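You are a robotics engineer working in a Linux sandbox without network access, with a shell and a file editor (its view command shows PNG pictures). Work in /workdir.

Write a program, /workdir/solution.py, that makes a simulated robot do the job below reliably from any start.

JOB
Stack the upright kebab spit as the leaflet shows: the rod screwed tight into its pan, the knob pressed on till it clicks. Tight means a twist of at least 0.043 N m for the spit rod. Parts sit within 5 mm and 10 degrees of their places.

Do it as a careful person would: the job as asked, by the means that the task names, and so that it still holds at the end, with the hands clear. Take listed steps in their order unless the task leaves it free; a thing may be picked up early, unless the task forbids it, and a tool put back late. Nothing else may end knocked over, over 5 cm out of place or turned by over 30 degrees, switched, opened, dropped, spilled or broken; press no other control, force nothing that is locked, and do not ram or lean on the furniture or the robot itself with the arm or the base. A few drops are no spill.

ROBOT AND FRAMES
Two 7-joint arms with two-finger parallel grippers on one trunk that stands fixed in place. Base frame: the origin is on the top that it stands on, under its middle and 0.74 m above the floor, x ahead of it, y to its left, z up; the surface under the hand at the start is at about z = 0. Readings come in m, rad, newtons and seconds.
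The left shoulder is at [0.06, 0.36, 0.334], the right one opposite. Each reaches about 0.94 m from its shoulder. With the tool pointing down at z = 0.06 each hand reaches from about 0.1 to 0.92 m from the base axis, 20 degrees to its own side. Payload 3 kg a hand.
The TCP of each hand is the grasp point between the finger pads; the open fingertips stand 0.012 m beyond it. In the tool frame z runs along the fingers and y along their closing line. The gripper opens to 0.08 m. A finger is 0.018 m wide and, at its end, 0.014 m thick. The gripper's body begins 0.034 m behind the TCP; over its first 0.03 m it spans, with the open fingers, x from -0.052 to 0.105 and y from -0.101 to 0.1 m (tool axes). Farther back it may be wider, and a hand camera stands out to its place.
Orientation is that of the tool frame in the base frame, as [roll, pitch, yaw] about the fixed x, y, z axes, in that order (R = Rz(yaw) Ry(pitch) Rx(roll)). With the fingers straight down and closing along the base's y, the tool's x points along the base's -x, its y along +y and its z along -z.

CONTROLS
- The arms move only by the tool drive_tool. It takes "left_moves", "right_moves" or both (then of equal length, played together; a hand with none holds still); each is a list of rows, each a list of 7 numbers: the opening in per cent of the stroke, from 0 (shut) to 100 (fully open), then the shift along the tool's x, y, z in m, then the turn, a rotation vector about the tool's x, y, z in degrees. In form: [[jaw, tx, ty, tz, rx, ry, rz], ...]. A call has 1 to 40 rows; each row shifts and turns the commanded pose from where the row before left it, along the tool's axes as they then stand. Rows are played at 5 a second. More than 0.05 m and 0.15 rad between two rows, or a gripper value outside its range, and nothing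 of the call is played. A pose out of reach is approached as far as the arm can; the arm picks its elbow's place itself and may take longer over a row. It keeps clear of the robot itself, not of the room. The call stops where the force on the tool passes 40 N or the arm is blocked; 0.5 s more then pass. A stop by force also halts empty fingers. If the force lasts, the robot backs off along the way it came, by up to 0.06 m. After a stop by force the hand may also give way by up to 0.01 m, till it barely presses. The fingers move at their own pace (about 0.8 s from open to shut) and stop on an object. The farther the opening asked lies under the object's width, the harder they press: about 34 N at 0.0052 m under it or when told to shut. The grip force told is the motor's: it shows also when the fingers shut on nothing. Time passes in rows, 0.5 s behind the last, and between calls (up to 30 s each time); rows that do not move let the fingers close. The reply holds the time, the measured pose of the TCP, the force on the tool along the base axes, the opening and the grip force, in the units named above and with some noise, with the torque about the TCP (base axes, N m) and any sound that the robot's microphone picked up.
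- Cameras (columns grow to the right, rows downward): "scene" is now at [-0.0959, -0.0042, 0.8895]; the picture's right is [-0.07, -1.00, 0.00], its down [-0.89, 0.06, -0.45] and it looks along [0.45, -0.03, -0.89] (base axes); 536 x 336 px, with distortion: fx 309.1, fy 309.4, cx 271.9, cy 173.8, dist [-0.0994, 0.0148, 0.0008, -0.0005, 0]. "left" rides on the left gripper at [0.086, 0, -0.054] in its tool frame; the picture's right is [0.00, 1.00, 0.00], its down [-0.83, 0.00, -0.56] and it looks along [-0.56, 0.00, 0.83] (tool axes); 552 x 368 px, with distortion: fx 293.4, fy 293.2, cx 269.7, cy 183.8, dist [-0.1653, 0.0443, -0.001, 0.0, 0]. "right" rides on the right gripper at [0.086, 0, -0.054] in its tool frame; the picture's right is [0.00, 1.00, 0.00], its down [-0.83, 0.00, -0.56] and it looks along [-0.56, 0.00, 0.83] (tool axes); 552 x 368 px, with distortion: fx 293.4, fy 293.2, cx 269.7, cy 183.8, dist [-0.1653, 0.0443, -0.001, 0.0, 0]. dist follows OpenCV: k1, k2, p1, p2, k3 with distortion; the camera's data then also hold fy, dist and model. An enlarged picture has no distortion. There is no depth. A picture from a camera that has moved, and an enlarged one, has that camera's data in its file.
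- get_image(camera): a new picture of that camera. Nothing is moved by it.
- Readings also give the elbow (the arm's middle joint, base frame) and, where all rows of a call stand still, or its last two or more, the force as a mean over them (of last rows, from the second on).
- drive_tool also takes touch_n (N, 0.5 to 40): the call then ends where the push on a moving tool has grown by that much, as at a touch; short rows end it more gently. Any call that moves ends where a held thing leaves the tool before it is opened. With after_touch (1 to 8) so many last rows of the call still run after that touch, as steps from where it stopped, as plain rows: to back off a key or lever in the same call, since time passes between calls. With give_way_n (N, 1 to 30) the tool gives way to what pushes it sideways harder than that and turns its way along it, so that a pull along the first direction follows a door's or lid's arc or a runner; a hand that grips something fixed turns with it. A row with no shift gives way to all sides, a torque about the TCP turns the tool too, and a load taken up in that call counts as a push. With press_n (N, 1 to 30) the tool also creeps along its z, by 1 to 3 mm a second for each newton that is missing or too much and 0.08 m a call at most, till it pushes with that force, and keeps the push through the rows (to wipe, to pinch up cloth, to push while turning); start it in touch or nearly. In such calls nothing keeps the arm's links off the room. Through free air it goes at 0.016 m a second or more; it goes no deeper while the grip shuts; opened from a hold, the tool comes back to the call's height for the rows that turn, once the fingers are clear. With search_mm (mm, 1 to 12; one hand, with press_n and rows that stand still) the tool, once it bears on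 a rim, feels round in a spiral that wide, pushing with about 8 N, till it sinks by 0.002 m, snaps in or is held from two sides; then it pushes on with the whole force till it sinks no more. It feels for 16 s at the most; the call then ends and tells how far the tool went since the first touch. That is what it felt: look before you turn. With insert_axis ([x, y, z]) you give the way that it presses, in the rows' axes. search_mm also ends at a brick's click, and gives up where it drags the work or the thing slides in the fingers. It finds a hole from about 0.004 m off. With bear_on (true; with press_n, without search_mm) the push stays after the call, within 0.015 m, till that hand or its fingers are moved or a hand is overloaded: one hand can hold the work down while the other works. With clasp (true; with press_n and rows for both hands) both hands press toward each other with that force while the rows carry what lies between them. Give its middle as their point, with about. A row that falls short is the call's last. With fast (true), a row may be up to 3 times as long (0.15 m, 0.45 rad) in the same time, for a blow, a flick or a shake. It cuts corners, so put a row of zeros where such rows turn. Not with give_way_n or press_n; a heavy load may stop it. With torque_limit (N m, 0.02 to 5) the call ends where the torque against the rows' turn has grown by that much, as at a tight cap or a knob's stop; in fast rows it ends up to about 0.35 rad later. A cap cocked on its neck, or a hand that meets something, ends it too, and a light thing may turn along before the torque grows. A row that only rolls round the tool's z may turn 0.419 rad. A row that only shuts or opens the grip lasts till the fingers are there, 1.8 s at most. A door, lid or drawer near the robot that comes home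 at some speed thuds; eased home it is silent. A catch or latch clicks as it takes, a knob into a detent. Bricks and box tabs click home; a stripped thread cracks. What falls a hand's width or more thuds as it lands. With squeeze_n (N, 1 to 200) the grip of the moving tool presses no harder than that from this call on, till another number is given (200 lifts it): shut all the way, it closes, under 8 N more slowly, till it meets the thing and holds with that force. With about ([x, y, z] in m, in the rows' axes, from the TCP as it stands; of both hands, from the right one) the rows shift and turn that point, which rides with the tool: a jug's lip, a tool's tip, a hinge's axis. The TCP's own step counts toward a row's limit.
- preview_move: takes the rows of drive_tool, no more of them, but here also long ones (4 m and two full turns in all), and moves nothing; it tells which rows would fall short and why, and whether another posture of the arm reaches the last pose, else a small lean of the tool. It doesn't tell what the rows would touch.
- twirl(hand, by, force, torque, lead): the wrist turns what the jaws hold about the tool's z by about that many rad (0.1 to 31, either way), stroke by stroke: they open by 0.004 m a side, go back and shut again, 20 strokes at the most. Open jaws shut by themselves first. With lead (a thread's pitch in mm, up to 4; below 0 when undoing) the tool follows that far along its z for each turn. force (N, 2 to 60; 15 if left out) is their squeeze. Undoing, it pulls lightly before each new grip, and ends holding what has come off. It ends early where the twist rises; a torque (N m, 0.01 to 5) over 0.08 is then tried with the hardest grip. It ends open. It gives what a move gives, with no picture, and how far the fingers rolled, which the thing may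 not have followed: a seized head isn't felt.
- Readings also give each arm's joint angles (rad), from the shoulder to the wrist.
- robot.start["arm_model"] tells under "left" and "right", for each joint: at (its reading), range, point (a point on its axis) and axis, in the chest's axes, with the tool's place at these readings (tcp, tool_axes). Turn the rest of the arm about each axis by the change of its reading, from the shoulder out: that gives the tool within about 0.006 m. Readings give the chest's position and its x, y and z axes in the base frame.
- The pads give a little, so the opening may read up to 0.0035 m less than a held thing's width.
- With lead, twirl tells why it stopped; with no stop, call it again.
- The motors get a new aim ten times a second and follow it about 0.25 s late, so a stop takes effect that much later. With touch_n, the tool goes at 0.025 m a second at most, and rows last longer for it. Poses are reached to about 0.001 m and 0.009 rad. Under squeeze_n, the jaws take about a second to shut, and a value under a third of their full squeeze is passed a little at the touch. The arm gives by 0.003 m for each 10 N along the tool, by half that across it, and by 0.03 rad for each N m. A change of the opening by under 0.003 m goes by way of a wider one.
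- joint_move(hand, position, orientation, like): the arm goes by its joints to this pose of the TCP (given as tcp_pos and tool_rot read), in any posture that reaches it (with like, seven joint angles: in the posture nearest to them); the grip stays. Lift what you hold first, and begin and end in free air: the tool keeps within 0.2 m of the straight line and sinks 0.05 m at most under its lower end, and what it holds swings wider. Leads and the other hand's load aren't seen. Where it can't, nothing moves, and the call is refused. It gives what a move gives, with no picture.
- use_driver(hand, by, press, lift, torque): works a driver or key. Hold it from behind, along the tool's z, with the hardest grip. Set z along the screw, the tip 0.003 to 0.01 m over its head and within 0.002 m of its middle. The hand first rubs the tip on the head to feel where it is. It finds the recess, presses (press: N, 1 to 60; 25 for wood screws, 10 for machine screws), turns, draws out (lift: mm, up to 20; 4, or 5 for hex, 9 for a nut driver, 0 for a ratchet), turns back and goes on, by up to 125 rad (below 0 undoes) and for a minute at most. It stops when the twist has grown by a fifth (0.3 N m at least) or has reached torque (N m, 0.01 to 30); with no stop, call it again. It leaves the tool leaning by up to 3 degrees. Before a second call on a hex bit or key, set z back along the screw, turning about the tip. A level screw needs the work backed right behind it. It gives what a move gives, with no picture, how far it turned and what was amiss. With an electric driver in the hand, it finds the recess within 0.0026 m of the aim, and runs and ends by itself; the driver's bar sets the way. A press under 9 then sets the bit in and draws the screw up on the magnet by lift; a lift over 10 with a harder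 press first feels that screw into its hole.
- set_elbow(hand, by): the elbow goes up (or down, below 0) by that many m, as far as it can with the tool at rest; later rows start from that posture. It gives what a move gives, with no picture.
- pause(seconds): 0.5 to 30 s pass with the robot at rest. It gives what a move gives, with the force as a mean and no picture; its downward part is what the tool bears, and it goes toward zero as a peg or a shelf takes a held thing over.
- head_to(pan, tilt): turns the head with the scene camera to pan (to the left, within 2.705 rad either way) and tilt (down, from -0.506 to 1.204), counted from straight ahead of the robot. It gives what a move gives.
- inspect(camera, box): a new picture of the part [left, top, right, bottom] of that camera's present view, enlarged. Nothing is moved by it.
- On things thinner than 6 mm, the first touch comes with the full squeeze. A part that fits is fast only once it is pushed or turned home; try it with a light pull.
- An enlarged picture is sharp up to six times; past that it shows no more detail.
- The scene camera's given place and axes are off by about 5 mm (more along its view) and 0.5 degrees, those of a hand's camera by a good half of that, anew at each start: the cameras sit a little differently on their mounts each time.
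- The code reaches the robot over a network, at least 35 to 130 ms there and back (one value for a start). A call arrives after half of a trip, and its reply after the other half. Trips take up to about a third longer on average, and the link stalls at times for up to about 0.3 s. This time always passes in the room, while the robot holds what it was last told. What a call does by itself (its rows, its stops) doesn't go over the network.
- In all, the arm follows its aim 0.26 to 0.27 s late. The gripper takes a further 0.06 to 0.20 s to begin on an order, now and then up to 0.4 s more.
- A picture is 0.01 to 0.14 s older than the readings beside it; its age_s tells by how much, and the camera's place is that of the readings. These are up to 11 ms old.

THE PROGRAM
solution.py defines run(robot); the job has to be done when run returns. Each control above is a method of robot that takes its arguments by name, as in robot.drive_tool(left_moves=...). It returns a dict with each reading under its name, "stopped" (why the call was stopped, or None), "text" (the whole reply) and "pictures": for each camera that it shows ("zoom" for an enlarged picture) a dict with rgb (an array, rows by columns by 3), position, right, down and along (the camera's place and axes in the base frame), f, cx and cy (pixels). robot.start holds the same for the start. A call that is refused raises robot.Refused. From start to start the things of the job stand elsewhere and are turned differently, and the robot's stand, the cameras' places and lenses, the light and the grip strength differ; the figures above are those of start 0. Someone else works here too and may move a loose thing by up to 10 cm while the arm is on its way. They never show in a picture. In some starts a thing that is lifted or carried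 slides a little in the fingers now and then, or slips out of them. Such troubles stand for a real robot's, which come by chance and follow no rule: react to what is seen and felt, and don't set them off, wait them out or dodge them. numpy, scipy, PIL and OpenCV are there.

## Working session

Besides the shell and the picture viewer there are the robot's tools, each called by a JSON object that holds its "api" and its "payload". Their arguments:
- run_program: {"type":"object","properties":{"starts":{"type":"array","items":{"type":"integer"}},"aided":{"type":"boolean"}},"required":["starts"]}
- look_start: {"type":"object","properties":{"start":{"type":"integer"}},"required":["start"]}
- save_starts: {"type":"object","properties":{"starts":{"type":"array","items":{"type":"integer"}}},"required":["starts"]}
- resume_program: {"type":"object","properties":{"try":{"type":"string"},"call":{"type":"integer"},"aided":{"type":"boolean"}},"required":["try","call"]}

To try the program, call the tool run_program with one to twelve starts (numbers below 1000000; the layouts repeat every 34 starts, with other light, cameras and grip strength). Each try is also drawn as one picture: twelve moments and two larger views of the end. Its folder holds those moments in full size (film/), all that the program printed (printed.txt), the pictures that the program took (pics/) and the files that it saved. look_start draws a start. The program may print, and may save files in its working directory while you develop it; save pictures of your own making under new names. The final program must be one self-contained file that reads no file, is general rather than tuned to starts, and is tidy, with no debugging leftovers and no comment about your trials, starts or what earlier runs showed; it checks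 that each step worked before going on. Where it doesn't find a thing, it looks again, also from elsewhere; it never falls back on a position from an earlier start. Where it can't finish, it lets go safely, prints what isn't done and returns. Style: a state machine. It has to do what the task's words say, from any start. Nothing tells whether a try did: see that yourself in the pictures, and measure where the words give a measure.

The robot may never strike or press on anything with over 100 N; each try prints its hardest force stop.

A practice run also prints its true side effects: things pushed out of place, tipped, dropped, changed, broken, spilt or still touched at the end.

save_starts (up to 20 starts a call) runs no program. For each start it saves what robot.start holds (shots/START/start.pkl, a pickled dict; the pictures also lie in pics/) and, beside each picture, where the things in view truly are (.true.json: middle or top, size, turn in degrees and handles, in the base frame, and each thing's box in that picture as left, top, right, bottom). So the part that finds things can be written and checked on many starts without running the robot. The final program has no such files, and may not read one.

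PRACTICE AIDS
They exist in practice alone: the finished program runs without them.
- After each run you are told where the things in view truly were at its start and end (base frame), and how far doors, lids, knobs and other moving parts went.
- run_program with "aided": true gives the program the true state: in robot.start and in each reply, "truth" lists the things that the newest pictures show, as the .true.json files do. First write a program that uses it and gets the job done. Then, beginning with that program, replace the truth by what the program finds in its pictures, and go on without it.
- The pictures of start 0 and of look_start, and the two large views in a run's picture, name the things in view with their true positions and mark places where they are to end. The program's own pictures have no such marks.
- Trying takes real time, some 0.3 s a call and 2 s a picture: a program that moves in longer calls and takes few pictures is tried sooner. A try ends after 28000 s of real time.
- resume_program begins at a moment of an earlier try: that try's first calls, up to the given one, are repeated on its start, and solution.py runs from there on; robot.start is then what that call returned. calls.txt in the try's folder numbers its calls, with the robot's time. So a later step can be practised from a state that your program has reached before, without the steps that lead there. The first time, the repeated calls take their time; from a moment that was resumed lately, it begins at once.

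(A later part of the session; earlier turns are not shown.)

View /workdir/tmp/knobmiss.png

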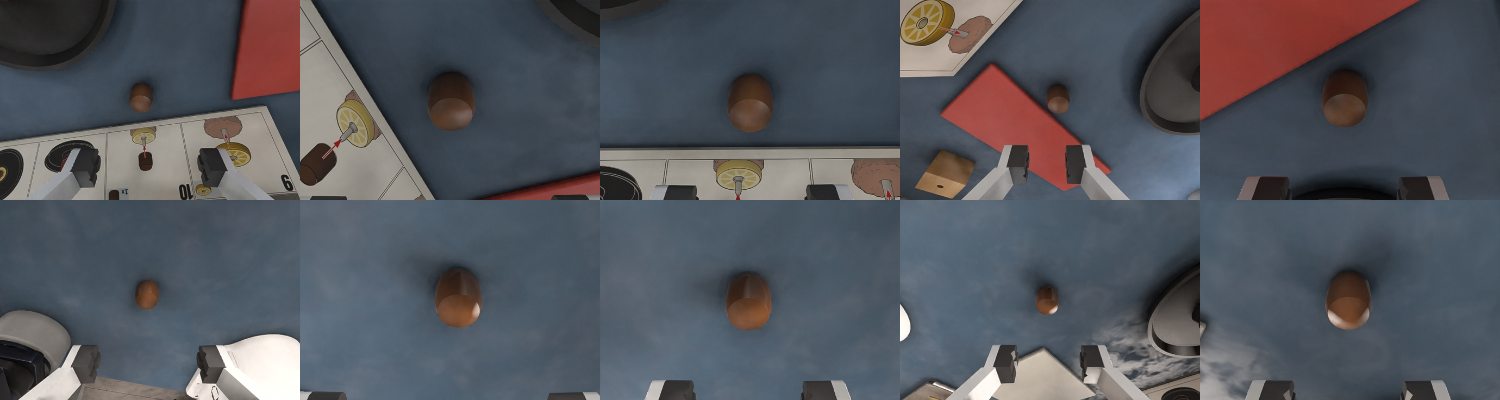

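{"api": "run_program", "payload": {"starts": [2052,2053,2054,2055,2056,2057,2058,2059,2060,2061,2062,2063]}}

```text
start 2052: the program ran to its end; ended at 682 s after 326 calls; force stops 0; side effects: none; picture: runs/074_start2052/film.png
truly, at the start (base frame, m): spit drip pan middle [0.36, 0.045, 0.01], turned -88.0 degrees; onion slice middle [0.133, -0.008, 0.007], turned -22.0 degrees; kefta patty middle [0.102, 0.102, 0.009], turned 57.0 degrees; tomato slice middle [0.252, -0.291, 0.014], turned -14.0 degrees; kefta patty middle [0.534, 0.381, 0.009], turned -178.0 degrees; zucchini slice middle [0.547, -0.202, 0.007], turned 123.0 degrees; kefta patty middle [0.367, 0.303, 0.017], turned -84.0 degrees; lemon slice middle [0.345, -0.136, 0.014], turned 86.0 degrees; spit rod middle [0.254, 0.387, 0.075], turned -90.0 degrees; spit knob middle [0.217, 0.159, 0.015], turned -15.0 degrees; leaflet middle [0.623, 0.09, 0.133], turned -90.0 degrees; rod holder middle [0.254, 0.387, 0.02], turned -90.0 degrees; meat board middle [0.37, 0.28, 0.004], turned -90.0 degrees
truly, at the end (base frame, m): spit drip pan middle [0.358, 0.042, 0.01], turned -88.0 degrees; onion slice middle [0.358, 0.042, 0.027], turned -34.0 degrees; kefta patty middle [0.358, 0.042, 0.104], turned 7.0 degrees; tomato slice middle [0.357, 0.041, 0.058], turned 15.0 degrees; kefta patty middle [0.357, 0.041, 0.073], turned 131.0 degrees; zucchini slice middle [0.359, 0.043, 0.088], turned 93.0 degrees; kefta patty middle [0.358, 0.041, 0.043], turned -89.0 degrees; lemon slice middle [0.357, 0.042, 0.119], turned 106.0 degrees; spit rod middle [0.358, 0.042, 0.078], turned -38.0 degrees; spit knob middle [0.358, 0.042, 0.145], turned -45.0 degrees; second left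 window handle middle [0.779, -0.365, 0.637], turned to 0.0 degrees (shut 0.0, open 90.0)
truly, parts that move: second left window sash turns from 0 (shut) to 80 (open) degrees: 0 at the start, 0 to 0 on the way, 0 at the end; second left window handle turns from 0 (shut) to 90 (open) degrees: 0 at the start, 0 to 0 on the way, 0 at the end
The spit is stacked.

start 2053: the program ran to its end; ended at 589 s after 300 calls; force stops 0; side effects: none; picture: runs/074_start2053/film.png
truly, at the start (base frame, m): spit drip pan middle [0.26, -0.023, 0.01], turned 126.0 degrees; onion slice middle [0.334, -0.242, 0.015], turned 171.0 degrees; kefta patty middle [0.379, 0.182, 0.017], turned 33.0 degrees; tomato slice middle [0.147, -0.224, 0.006], turned 125.0 degrees; kefta patty middle [0.449, 0.046, 0.009], turned -89.0 degrees; zucchini slice middle [0.424, -0.22, 0.015], turned 67.0 degrees; kefta patty middle [0.16, 0.158, 0.009], turned -75.0 degrees; lemon slice middle [0.441, -0.401, 0.006], turned 66.0 degrees; spit rod middle [0.432, 0.288, 0.075], turned -98.0 degrees; spit knob middle [0.523, -0.298, 0.015], turned -40.0 degrees; leaflet middle [0.619, -0.04, 0.133], turned -90.0 degrees; rod holder middle [0.432, 0.288, 0.02], turned -98.0 degrees; meat board middle [0.37, 0.18, 0.004], turned -90.0 degrees
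truly, at the end (base frame, m): spit drip pan middle [0.259, -0.022, 0.01], turned 126.0 degrees; onion slice middle [0.259, -0.022, 0.027], turned -178.0 degrees; kefta patty middle [0.26, -0.023, 0.073], turned -7.0 degrees; tomato slice middle [0.259, -0.022, 0.058], turned 155.0 degrees; kefta patty middle [0.259, -0.022, 0.043], turned -129.0 degrees; zucchini slice middle [0.26, -0.023, 0.088], turned 46.0 degrees; kefta patty middle [0.259, -0.022, 0.104], turned -95.0 degrees; lemon slice middle [0.26, -0.022, 0.119], turned 126.0 degrees; spit rod middle [0.259, -0.022, 0.078], turned -136.0 degrees; spit knob middle [0.259, -0.022, 0.145], turned 140.0 degrees; window sash middle [0.217, 0.653, 0.775], turned to 0.0 degrees (shut 0.0, open 80.0); second left window handle middle [0.779, -0.465, 0.637], turned to 0.0 degrees (shut 0.0, open 90.0); second left window sash middle [0.853, -0.211, 0.775], turned to 0.0 degrees (shut 0.0, open 80.0)
truly, parts that move: window sash turns from 0 (shut) to 80 (open) degrees: 0 at the start, 0 to 0 on the way, 0 at the end; second left window sash turns from 0 (shut) to 80 (open) degrees: 0 at the start, 0 to 0 on the way, 0 at the end; second left window handle turns from 0 (shut) to 90 (open) degrees: 0 at the start, 0 to 0 on the way, 0 at the end
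The spit is stacked.

start 2054: the program ran to its end; ended at 655 s after 318 calls; force stops 0; side effects: none; picture: runs/074_start2054/film.png
truly, at the start (base frame, m): spit drip pan middle [0.231, -0.058, 0.01], turned -4.0 degrees; onion slice middle [0.411, -0.136, 0.007], turned 159.0 degrees; kefta patty middle [0.137, 0.131, 0.009], turned 7.0 degrees; tomato slice middle [0.285, -0.237, 0.014], turned -32.0 degrees; kefta patty middle [0.521, 0.304, 0.009], turned -13.0 degrees; zucchini slice middle [0.388, -0.297, 0.015], turned -139.0 degrees; kefta patty middle [0.461, 0.204, 0.017], turned 175.0 degrees; lemon slice middle [0.385, 0.024, 0.006], turned -177.0 degrees; spit rod middle [0.351, 0.329, 0.075], turned -94.0 degrees; spit knob middle [0.416, 0.091, 0.015], turned -119.0 degrees; leaflet middle [0.622, -0.031, 0.133], turned -90.0 degrees; rod holder middle [0.351, 0.329, 0.02], turned -94.0 degrees; meat board middle [0.37, 0.18, 0.004], turned -90.0 degrees
truly, at the end (base frame, m): spit drip pan middle [0.232, -0.059, 0.01], turned -4.0 degrees; onion slice middle [0.232, -0.058, 0.027], turned -171.0 degrees; kefta patty middle [0.232, -0.059, 0.104], turned -43.0 degrees; tomato slice middle [0.232, -0.059, 0.058], turned -43.0 degrees; kefta patty middle [0.233, -0.058, 0.073], turned -83.0 degrees; zucchini slice middle [0.232, -0.059, 0.088], turned -129.0 degrees; kefta patty middle [0.233, -0.059, 0.043], turned -165.0 degrees; lemon slice middle [0.232, -0.058, 0.119], turned -166.0 degrees; spit rod middle [0.232, -0.059, 0.078], turned -102.0 degrees; spit knob middle [0.232, -0.059, 0.145], turned -100.0 degrees; window sash middle [0.217, 0.653, 0.775], turned to 0.0 degrees (shut 0.0, open 80.0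); second left window handle middle [0.779, -0.464, 0.637], turned to 0.0 degrees (shut 0.0, open 90.0); second left window sash middle [0.853, -0.211, 0.775], turned to 0.0 degrees (shut 0.0, open 80.0)
truly, parts that move: window sash turns from 0 (shut) to 80 (open) degrees: 0 at the start, 0 to 0 on the way, 0 at the end; second left window sash turns from 0 (shut) to 80 (open) degrees: 0 at the start, 0 to 0 on the way, 0 at the end; second left window handle turns from 0 (shut) to 90 (open) degrees: 0 at the start, 0 to 0 on the way, 0 at the end
The spit is stacked.

start 2055: the program ran to its end; ended at 662 s after 319 calls; force stops 0; side effects: none; picture: runs/074_start2055/film.png
truly, at the start (base frame, m): spit drip pan middle [0.28, 0.039, 0.01], turned -8.0 degrees; onion slice middle [0.376, -0.293, 0.013], turned 99.0 degrees; kefta patty middle [0.123, 0.18, 0.009], turned 90.0 degrees; tomato slice middle [0.467, -0.16, 0.006], turned 33.0 degrees; kefta patty middle [0.37, 0.282, 0.017], turned -36.0 degrees; zucchini slice middle [0.147, -0.21, 0.007], turned 118.0 degrees; kefta patty middle [0.5, 0.35, 0.014], turned -74.0 degrees; lemon slice middle [0.127, -0.088, 0.006], turned 73.0 degrees; spit rod middle [0.298, 0.417, 0.075], turned -111.0 degrees; spit knob middle [0.44, -0.009, 0.015], turned 158.0 degrees; leaflet middle [0.619, 0.06, 0.133], turned -90.0 degrees; rod holder middle [0.298, 0.417, 0.02], turned -111.0 degrees; meat board middle [0.37, 0.28, 0.004], turned -90.0 degrees
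truly, at the end (base frame, m): spit drip pan middle [0.279, 0.039, 0.01], turned -8.0 degrees; onion slice middle [0.279, 0.039, 0.027], turned -142.0 degrees; kefta patty middle [0.279, 0.039, 0.104], turned 130.0 degrees; tomato slice middle [0.279, 0.039, 0.058], turned 42.0 degrees; kefta patty middle [0.28, 0.039, 0.043], turned 75.0 degrees; zucchini slice middle [0.279, 0.039, 0.088], turned 48.0 degrees; kefta patty middle [0.278, 0.038, 0.073], turned -145.0 degrees; lemon slice middle [0.279, 0.04, 0.119], turned 103.0 degrees; spit knob middle [0.279, 0.039, 0.145], turned 149.0 degrees; second left window handle middle [0.779, -0.365, 0.637], turned to 0.0 degrees (shut 0.0, open 90.0)
truly, parts that move: second left window sash turns from 0 (shut) to 80 (open) degrees: 0 at the start, 0 to 0 on the way, 0 at the end; second left window handle turns from 0 (shut) to 90 (open) degrees: 0 at the start, 0 to 0 on the way, 0 at the end
The spit is stacked.

start 2056: the program ran to its end; ended at 654 s after 333 calls; force stops 0; side effects: none; picture: runs/074_start2056/film.png
truly, at the start (base frame, m): spit drip pan middle [0.299, 0.016, 0.01], turned -78.0 degrees; onion slice middle [0.368, -0.355, 0.007], turned 117.0 degrees; kefta patty middle [0.296, 0.395, 0.009], turned -159.0 degrees; tomato slice middle [0.457, 0.076, 0.006], turned -48.0 degrees; kefta patty middle [0.577, 0.346, 0.009], turned -146.0 degrees; zucchini slice middle [0.456, -0.015, 0.007], turned -46.0 degrees; kefta patty middle [0.406, 0.456, 0.009], turned 112.0 degrees; lemon slice middle [0.396, -0.184, 0.014], turned 86.0 degrees; spit rod middle [0.391, 0.347, 0.075], turned -100.0 degrees; spit knob middle [0.455, -0.317, 0.015], turned 56.0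 degrees; leaflet middle [0.619, 0.01, 0.133], turned -90.0 degrees; rod holder middle [0.391, 0.347, 0.02], turned -100.0 degrees; meat board middle [0.37, 0.23, 0.004], turned -90.0 degrees; vegetable board middle [0.311, -0.211, 0.004], turned -89.0 degrees
truly, at the end (base frame, m): spit drip pan middle [0.298, 0.015, 0.01], turned -78.0 degrees; onion slice middle [0.298, 0.015, 0.027], turned 117.0 degrees; kefta patty middle [0.299, 0.016, 0.043], turned 160.0 degrees; tomato slice middle [0.299, 0.014, 0.058], turned -68.0 degrees; kefta patty middle [0.299, 0.015, 0.073], turned 165.0 degrees; zucchini slice middle [0.299, 0.015, 0.088], turned -56.0 degrees; kefta patty middle [0.298, 0.014, 0.104], turned 12.0 degrees; lemon slice middle [0.299, 0.014, 0.119], turned 95.0 degrees; spit rod middle [0.298, 0.015, 0.078], turned -138.0 degrees; spit knob middle [0.298, 0.015, 0.145], turned 56.0 degrees; second left window handle middle [0.779, -0.415, 0.637], turned to 0.0 degrees (shut 0.0, open 90.0); window sash middle [0.217, 0.703, 0.775], turned to 0.0 degrees (shut 0.0, open 80.0)
truly, parts that move: second left window sash turns from 0 (shut) to 80 (open) degrees: 0 at the start, 0 to 0 on the way, 0 at the end; window sash turns from 0 (shut) to 80 (open) degrees: 0 at the start, 0 to 0 on the way, 0 at the end; second left window handle turns from 0 (shut) to 90 (open) degrees: 0 at the start, 0 to 0 on the way, 0 at the end
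The spit is stacked.

start 2057: the program ran to its end; ended at 654 s after 319 calls; force stops 0; side effects: none; picture: runs/074_start2057/film.png
truly, at the start (base frame, m): spit drip pan middle [0.364, 0.011, 0.01], turned -2.0 degrees; onion slice middle [0.275, -0.149, 0.007], turned 41.0 degrees; kefta patty middle [0.217, 0.205, 0.014], turned 45.0 degrees; tomato slice middle [0.344, -0.351, 0.014], turned 52.0 degrees; kefta patty middle [0.55, 0.266, 0.009], turned 133.0 degrees; zucchini slice middle [0.431, -0.249, 0.015], turned 42.0 degrees; kefta patty middle [0.408, 0.177, 0.017], turned 136.0 degrees; lemon slice middle [0.18, -0.29, 0.006], turned -120.0 degrees; spit rod middle [0.349, 0.31, 0.075], turned -82.0 degrees; spit knob middle [0.136, -0.13, 0.015], turned -117.0 degrees; leaflet middle [0.619, -0.04, 0.133], turned -90.0 degrees; rod holder middle [0.349, 0.31, 0.02], turned -82.0 degrees; meat board middle [0.37, 0.18, 0.004], turned -90.0 degrees
truly, at the end (base frame, m): spit drip pan middle [0.364, 0.012, 0.01], turned -2.0 degrees; onion slice middle [0.363, 0.01, 0.027], turned 70.0 degrees; kefta patty middle [0.364, 0.012, 0.073], turned 23.0 degrees; tomato slice middle [0.364, 0.011, 0.058], turned 72.0 degrees; kefta patty middle [0.364, 0.012, 0.104], turned 83.0 degrees; zucchini slice middle [0.365, 0.011, 0.088], turned 23.0 degrees; kefta patty middle [0.364, 0.011, 0.043], turned 137.0 degrees; lemon slice middle [0.363, 0.011, 0.119], turned 171.0 degrees; spit rod middle [0.364, 0.012, 0.078], turned -109.0 degrees; spit knob middle [0.364, 0.012, 0.145], turned -57.0 degrees; window sash middle [0.217, 0.653, 0.775], turned to 0.0 degrees (shut 0.0, open 80.0); second left window handle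 middle [0.779, -0.465, 0.637], turned to 0.0 degrees (shut 0.0, open 90.0); second left window sash middle [0.853, -0.211, 0.775], turned to 0.0 degrees (shut 0.0, open 80.0)
truly, parts that move: window sash turns from 0 (shut) to 80 (open) degrees: 0 at the start, 0 to 0 on the way, 0 at the end; second left window sash turns from 0 (shut) to 80 (open) degrees: 0 at the start, 0 to 0 on the way, 0 at the end; second left window handle turns from 0 (shut) to 90 (open) degrees: 0 at the start, 0 to 0 on the way, 0 at the end
The spit is stacked.

start 2058: the program ran to its end; ended at 709 s after 351 calls; force stops 0; side effects: none; picture: runs/074_start2058/film.png
truly, at the start (base frame, m): spit drip pan middle [0.3, 0.002, 0.01], turned -92.0 degrees; onion slice middle [0.323, -0.172, 0.014], turned -34.0 degrees; kefta patty middle [0.379, 0.181, 0.017], turned 128.0 degrees; tomato slice middle [0.093, -0.112, 0.006], turned -35.0 degrees; kefta patty middle [0.483, 0.332, 0.009], turned -109.0 degrees; zucchini slice middle [0.247, -0.324, 0.015], turned -89.0 degrees; kefta patty middle [0.134, 0.211, 0.009], turned 164.0 degrees; lemon slice middle [0.524, -0.303, 0.006], turned -106.0 degrees; spit rod middle [0.361, 0.317, 0.075], turned -83.0 degrees; spit knob middle [0.17, -0.044, 0.015], turned 58.0 degrees; leaflet middle [0.619, -0.04, 0.133], turned -90.0 degrees; rod holder middle [0.361, 0.317, 0.02], turned -83.0 degrees; meat board middle [0.364, 0.177, 0.004], turned -91.0 degrees
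truly, at the end (base frame, m): spit drip pan middle [0.3, 0.002, 0.01], turned -92.0 degrees; onion slice middle [0.301, 0.002, 0.027], turned -56.0 degrees; kefta patty middle [0.301, 0.002, 0.043], turned 104.0 degrees; tomato slice middle [0.3, 0.001, 0.058], turned -5.0 degrees; kefta patty middle [0.3, 0.001, 0.104], turned -179.0 degrees; zucchini slice middle [0.3, 0.001, 0.088], turned -49.0 degrees; kefta patty middle [0.299, 0.002, 0.073], turned 170.0 degrees; lemon slice middle [0.3, 0.001, 0.119], turned -57.0 degrees; spit rod middle [0.3, 0.002, 0.078], turned -91.0 degrees; spit knob middle [0.3, 0.002, 0.145], turned 33.0 degrees; window sash middle [0.217, 0.653, 0.775], turned to 0.0 degrees (shut 0.0, open 80.0); second left window handle middle [0.779, -0.465, 0.637], turned to 0.0 degrees (shut 0.0, open 90.0); second left window sash middle [0.853, -0.211, 0.775], turned to 0.0 degrees (shut 0.0, open 80.0)
truly, parts that move: window sash turns from 0 (shut) to 80 (open) degrees: 0 at the start, 0 to 0 on the way, 0 at the end; second left window sash turns from 0 (shut) to 80 (open) degrees: 0 at the start, 0 to 0 on the way, 0 at the end; second left window handle turns from 0 (shut) to 90 (open) degrees: 0 at the start, 0 to 0 on the way, 0 at the end
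The spit is stacked.

start 2059: the program ran to its end; ended at 681 s after 335 calls; force stops 0; side effects: none; picture: runs/074_start2059/film.png
truly, at the start (base frame, m): spit drip pan middle [0.357, -0.024, 0.01], turned -91.0 degrees; onion slice middle [0.312, -0.301, 0.015], turned -67.0 degrees; kefta patty middle [0.557, 0.286, 0.009], turned 21.0 degrees; tomato slice middle [0.26, -0.196, 0.014], turned 33.0 degrees; kefta patty middle [0.231, 0.128, 0.017], turned -174.0 degrees; zucchini slice middle [0.541, -0.358, 0.007], turned -166.0 degrees; kefta patty middle [0.177, 0.22, 0.014], turned -160.0 degrees; lemon slice middle [0.449, -0.189, 0.011], turned -156.0 degrees; spit rod middle [0.3, 0.31, 0.075], turned -74.0 degrees; spit knob middle [0.496, -0.295, 0.015], turned -85.0 degrees; leaflet middle [0.625, -0.062, 0.133], turned -89.0 degrees; rod holder middle [0.3, 0.31, 0.02], turned -74.0 degrees; meat board middle [0.328, 0.171, 0.004], turned -82.0 degrees; vegetable board middle [0.322, -0.251, 0.004], turned -101.0 degrees
truly, at the end (base frame, m): spit drip pan middle [0.356, -0.024, 0.01], turned -91.0 degrees; onion slice middle [0.356, -0.024, 0.027], turned -37.0 degrees; kefta patty middle [0.356, -0.024, 0.104], turned -30.0 degrees; tomato slice middle [0.357, -0.023, 0.058], turned 33.0 degrees; kefta patty middle [0.356, -0.024, 0.043], turned 146.0 degrees; zucchini slice middle [0.356, -0.025, 0.088], turned -135.0 degrees; kefta patty middle [0.356, -0.023, 0.073], turned 141.0 degrees; lemon slice middle [0.357, -0.024, 0.119], turned -174.0 degrees; spit rod middle [0.356, -0.024, 0.078], turned -60.0 degrees; spit knob middle [0.356, -0.024, 0.145], turned -35.0 degrees; window sash middle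 [0.217, 0.653, 0.775], turned to 0.0 degrees (shut 0.0, open 80.0); second left window handle middle [0.779, -0.464, 0.637], turned to 0.0 degrees (shut 0.0, open 90.0); second left window sash middle [0.853, -0.211, 0.775], turned to 0.0 degrees (shut 0.0, open 80.0)
truly, parts that move: window sash turns from 0 (shut) to 80 (open) degrees: 0 at the start, 0 to 0 on the way, 0 at the end; second left window sash turns from 0 (shut) to 80 (open) degrees: 0 at the start, 0 to 0 on the way, 0 at the end; second left window handle turns from 0 (shut) to 90 (open) degrees: 0 at the start, 0 to 0 on the way, 0 at the end
The spit is stacked.

start 2060: the program ran to its end; ended at 662 s after 326 calls; force stops 0; side effects: none; picture: runs/074_start2060/film.png
truly, at the start (base frame, m): spit drip pan middle [0.216, -0.041, 0.01], turned -88.0 degrees; onion slice middle [0.287, -0.399, 0.011], turned -6.0 degrees; kefta patty middle [0.434, 0.03, 0.009], turned -90.0 degrees; tomato slice middle [0.213, -0.186, 0.013], turned -8.0 degrees; kefta patty middle [0.359, 0.189, 0.017], turned -44.0 degrees; zucchini slice middle [0.483, -0.327, 0.007], turned 109.0 degrees; kefta patty middle [0.178, 0.205, 0.014], turned -83.0 degrees; lemon slice middle [0.306, -0.296, 0.014], turned 41.0 degrees; spit rod middle [0.316, 0.313, 0.075], turned -110.0 degrees; spit knob middle [0.405, -0.133, 0.015], turned 16.0 degrees; leaflet middle [0.597, -0.036, 0.133], turned -86.0 degrees; rod holder middle [0.316, 0.313, 0.02], turned -110.0 degrees; meat board middle [0.327, 0.189, 0.004], turned -94.0 degrees
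truly, at the end (base frame, m): spit drip pan middle [0.215, -0.041, 0.01], turned -88.0 degrees; onion slice middle [0.215, -0.041, 0.027], turned 37.0 degrees; kefta patty middle [0.215, -0.04, 0.073], turned -110.0 degrees; tomato slice middle [0.216, -0.041, 0.058], turned 26.0 degrees; kefta patty middle [0.214, -0.041, 0.104], turned -44.0 degrees; zucchini slice middle [0.215, -0.041, 0.088], turned 169.0 degrees; kefta patty middle [0.215, -0.041, 0.043], turned -13.0 degrees; lemon slice middle [0.215, -0.04, 0.119], turned 30.0 degrees; spit knob middle [0.215, -0.041, 0.145], turned -14.0 degrees; window sash middle [0.217, 0.653, 0.775], turned to 0.0 degrees (shut 0.0, open 80.0); second left window handle middle [0.779, -0.465, 0.637], turned to 0.0 degrees (shut 0.0, open 90.0); second left window sash middle [0.853, -0.211, 0.775], turned to 0.0 degrees (shut 0.0, open 80.0)
truly, parts that move: window sash turns from 0 (shut) to 80 (open) degrees: 0 at the start, 0 to 0 on the way, 0 at the end; second left window sash turns from 0 (shut) to 80 (open) degrees: 0 at the start, 0 to 0 on the way, 0 at the end; second left window handle turns from 0 (shut) to 90 (open) degrees: 0 at the start, 0 to 0 on the way, 0 at the end
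The spit is stacked.

start 2061: the program ran to its end; ended at 700 s after 333 calls; force stops 0; side effects: none; picture: runs/074_start2061/film.png
truly, at the start (base frame, m): spit drip pan middle [0.2, -0.013, 0.01], turned -51.0 degrees; onion slice middle [0.197, -0.388, 0.011], turned 136.0 degrees; kefta patty middle [0.489, 0.312, 0.009], turned -27.0 degrees; tomato slice middle [0.232, -0.303, 0.014], turned -101.0 degrees; kefta patty middle [0.111, 0.204, 0.009], turned -165.0 degrees; zucchini slice middle [0.409, -0.094, 0.007], turned 19.0 degrees; kefta patty middle [0.418, 0.044, 0.009], turned -92.0 degrees; lemon slice middle [0.214, -0.188, 0.014], turned 44.0 degrees; spit rod middle [0.268, 0.286, 0.075], turned -89.0 degrees; spit knob middle [0.428, -0.283, 0.015], turned -12.0 degrees; leaflet middle [0.574, -0.036, 0.133], turned -91.0 degrees; rod holder middle [0.268, 0.286, 0.02], turned -89.0 degrees; meat board middle [0.32, 0.18, 0.004], turned -90.0 degrees
truly, at the end (base frame, m): spit drip pan middle [0.199, -0.013, 0.01], turned -51.0 degrees; onion slice middle [0.198, -0.013, 0.027], turned 57.0 degrees; kefta patty middle [0.198, -0.013, 0.104], turned -97.0 degrees; tomato slice middle [0.199, -0.013, 0.058], turned -90.0 degrees; kefta patty middle [0.198, -0.013, 0.043], turned -95.0 degrees; zucchini slice middle [0.199, -0.013, 0.088], turned -11.0 degrees; kefta patty middle [0.199, -0.013, 0.073], turned -131.0 degrees; lemon slice middle [0.199, -0.012, 0.119], turned 35.0 degrees; spit knob middle [0.199, -0.013, 0.145], turned -22.0 degrees; second left window handle middle [0.729, -0.464, 0.637], turned to 0.0 degrees (shut 0.0, open 90.0); second left window sash middle [0.803, -0.211,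 0.775], turned to 0.0 degrees (shut 0.0, open 80.0); window sash middle [0.167, 0.653, 0.775], turned to 0.0 degrees (shut 0.0, open 80.0)
truly, parts that move: second left window sash turns from 0 (shut) to 80 (open) degrees: 0 at the start, 0 to 0 on the way, 0 at the end; window sash turns from 0 (shut) to 80 (open) degrees: 0 at the start, 0 to 0 on the way, 0 at the end; second left window handle turns from 0 (shut) to 90 (open) degrees: 0 at the start, 0 to 0 on the way, 0 at the end
The spit is stacked.

start 2062: the program ran to its end; ended at 643 s after 327 calls; force stops 0; side effects: none; picture: runs/074_start2062/film.png
truly, at the start (base frame, m): spit drip pan middle [0.367, -0.064, 0.01], turned -89.0 degrees; onion slice middle [0.543, -0.341, 0.007], turned -150.0 degrees; kefta patty middle [0.429, 0.322, 0.009], turned -28.0 degrees; tomato slice middle [0.074, -0.146, 0.006], turned -159.0 degrees; kefta patty middle [0.183, -0.037, 0.009], turned 54.0 degrees; zucchini slice middle [0.397, -0.357, 0.015], turned -57.0 degrees; kefta patty middle [0.236, 0.081, 0.009], turned -25.0 degrees; lemon slice middle [0.305, -0.217, 0.014], turned 14.0 degrees; spit rod middle [0.326, 0.34, 0.075], turned -69.0 degrees; spit knob middle [0.499, -0.013, 0.015], turned 91.0 degrees; leaflet middle [0.627, -0.046, 0.133], turned -90.0 degrees; rod holder middle [0.326, 0.339, 0.02], turned -69.0 degrees; meat board middle [0.37, 0.18, 0.004], turned -90.0 degrees
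truly, at the end (base frame, m): spit drip pan middle [0.367, -0.064, 0.01], turned -89.0 degrees; onion slice middle [0.367, -0.064, 0.027], turned -170.0 degrees; kefta patty middle [0.367, -0.063, 0.073], turned -56.0 degrees; tomato slice middle [0.367, -0.064, 0.058], turned -116.0 degrees; kefta patty middle [0.367, -0.065, 0.104], turned 84.0 degrees; zucchini slice middle [0.367, -0.064, 0.088], turned -46.0 degrees; kefta patty middle [0.367, -0.064, 0.043], turned -56.0 degrees; lemon slice middle [0.367, -0.065, 0.119], turned 24.0 degrees; spit knob middle [0.367, -0.064, 0.145], turned 81.0 degrees; window sash middle [0.217, 0.653, 0.775], turned to 0.0 degrees (shut 0.0, open 80.0); second left window handle middle [0.779, -0.465, 0.637], turned to 0.0 degrees (shut 0.0, open 90.0); second left window sash middle [0.853, -0.211, 0.775], turned to 0.0 degrees (shut 0.0, open 80.0)
truly, parts that move: window sash turns from 0 (shut) to 80 (open) degrees: 0 at the start, 0 to 0 on the way, 0 at the end; second left window sash turns from 0 (shut) to 80 (open) degrees: 0 at the start, 0 to 0 on the way, 0 at the end; second left window handle turns from 0 (shut) to 90 (open) degrees: 0 at the start, 0 to 0 on the way, 0 at the end
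The spit is stacked.

start 2063: the program ran to its end; ended at 651 s after 319 calls; force stops 0; side effects: none; picture: runs/074_start2063/film.png
truly, at the start (base frame, m): spit drip pan middle [0.358, -0.059, 0.01], turned -92.0 degrees; onion slice middle [0.508, -0.309, 0.007], turned 95.0 degrees; kefta patty middle [0.3, 0.358, 0.009], turned 43.0 degrees; tomato slice middle [0.241, -0.313, 0.013], turned 45.0 degrees; kefta patty middle [0.211, 0.049, 0.009], turned 154.0 degrees; zucchini slice middle [0.18, -0.08, 0.007], turned -113.0 degrees; kefta patty middle [0.237, 0.205, 0.017], turned -96.0 degrees; lemon slice middle [0.253, -0.403, 0.006], turned 153.0 degrees; spit rod middle [0.473, 0.304, 0.075], turned -80.0 degrees; spit knob middle [0.387, 0.074, 0.015], turned -51.0 degrees; leaflet middle [0.618, -0.026, 0.133], turned -90.0 degrees; rod holder middle [0.473, 0.304, 0.02], turned -80.0 degrees; meat board middle [0.324, 0.181, 0.004], turned -83.0 degrees; vegetable board middle [0.34, -0.27, 0.004], turned -90.0 degrees
truly, at the end (base frame, m): spit drip pan middle [0.357, -0.058, 0.01], turned -92.0 degrees; onion slice middle [0.357, -0.058, 0.027], turned 135.0 degrees; kefta patty middle [0.358, -0.058, 0.043], turned 3.0 degrees; tomato slice middle [0.357, -0.06, 0.058], turned 5.0 degrees; kefta patty middle [0.358, -0.059, 0.104], turned 163.0 degrees; zucchini slice middle [0.358, -0.058, 0.088], turned -123.0 degrees; kefta patty middle [0.357, -0.059, 0.073], turned -106.0 degrees; lemon slice middle [0.356, -0.058, 0.119], turned -168.0 degrees; spit rod middle [0.357, -0.058, 0.078], turned -111.0 degrees; spit knob middle [0.357, -0.058, 0.145], turned -61.0 degrees; window sash middle [0.217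, 0.653, 0.775], turned to 0.0 degrees (shut 0.0, open 80.0); second left window handle middle [0.779, -0.464, 0.637], turned to 0.0 degrees (shut 0.0, open 90.0); second left window sash middle [0.853, -0.211, 0.775], turned to 0.0 degrees (shut 0.0, open 80.0)
truly, parts that move: window sash turns from 0 (shut) to 80 (open) degrees: 0 at the start, 0 to 0 on the way, 0 at the end; second left window sash turns from 0 (shut) to 80 (open) degrees: 0 at the start, 0 to 0 on the way, 0 at the end; second left window handle turns from 0 (shut) to 90 (open) degrees: 0 at the start, 0 to 0 on the way, 0 at the end
The spit is stacked.
```

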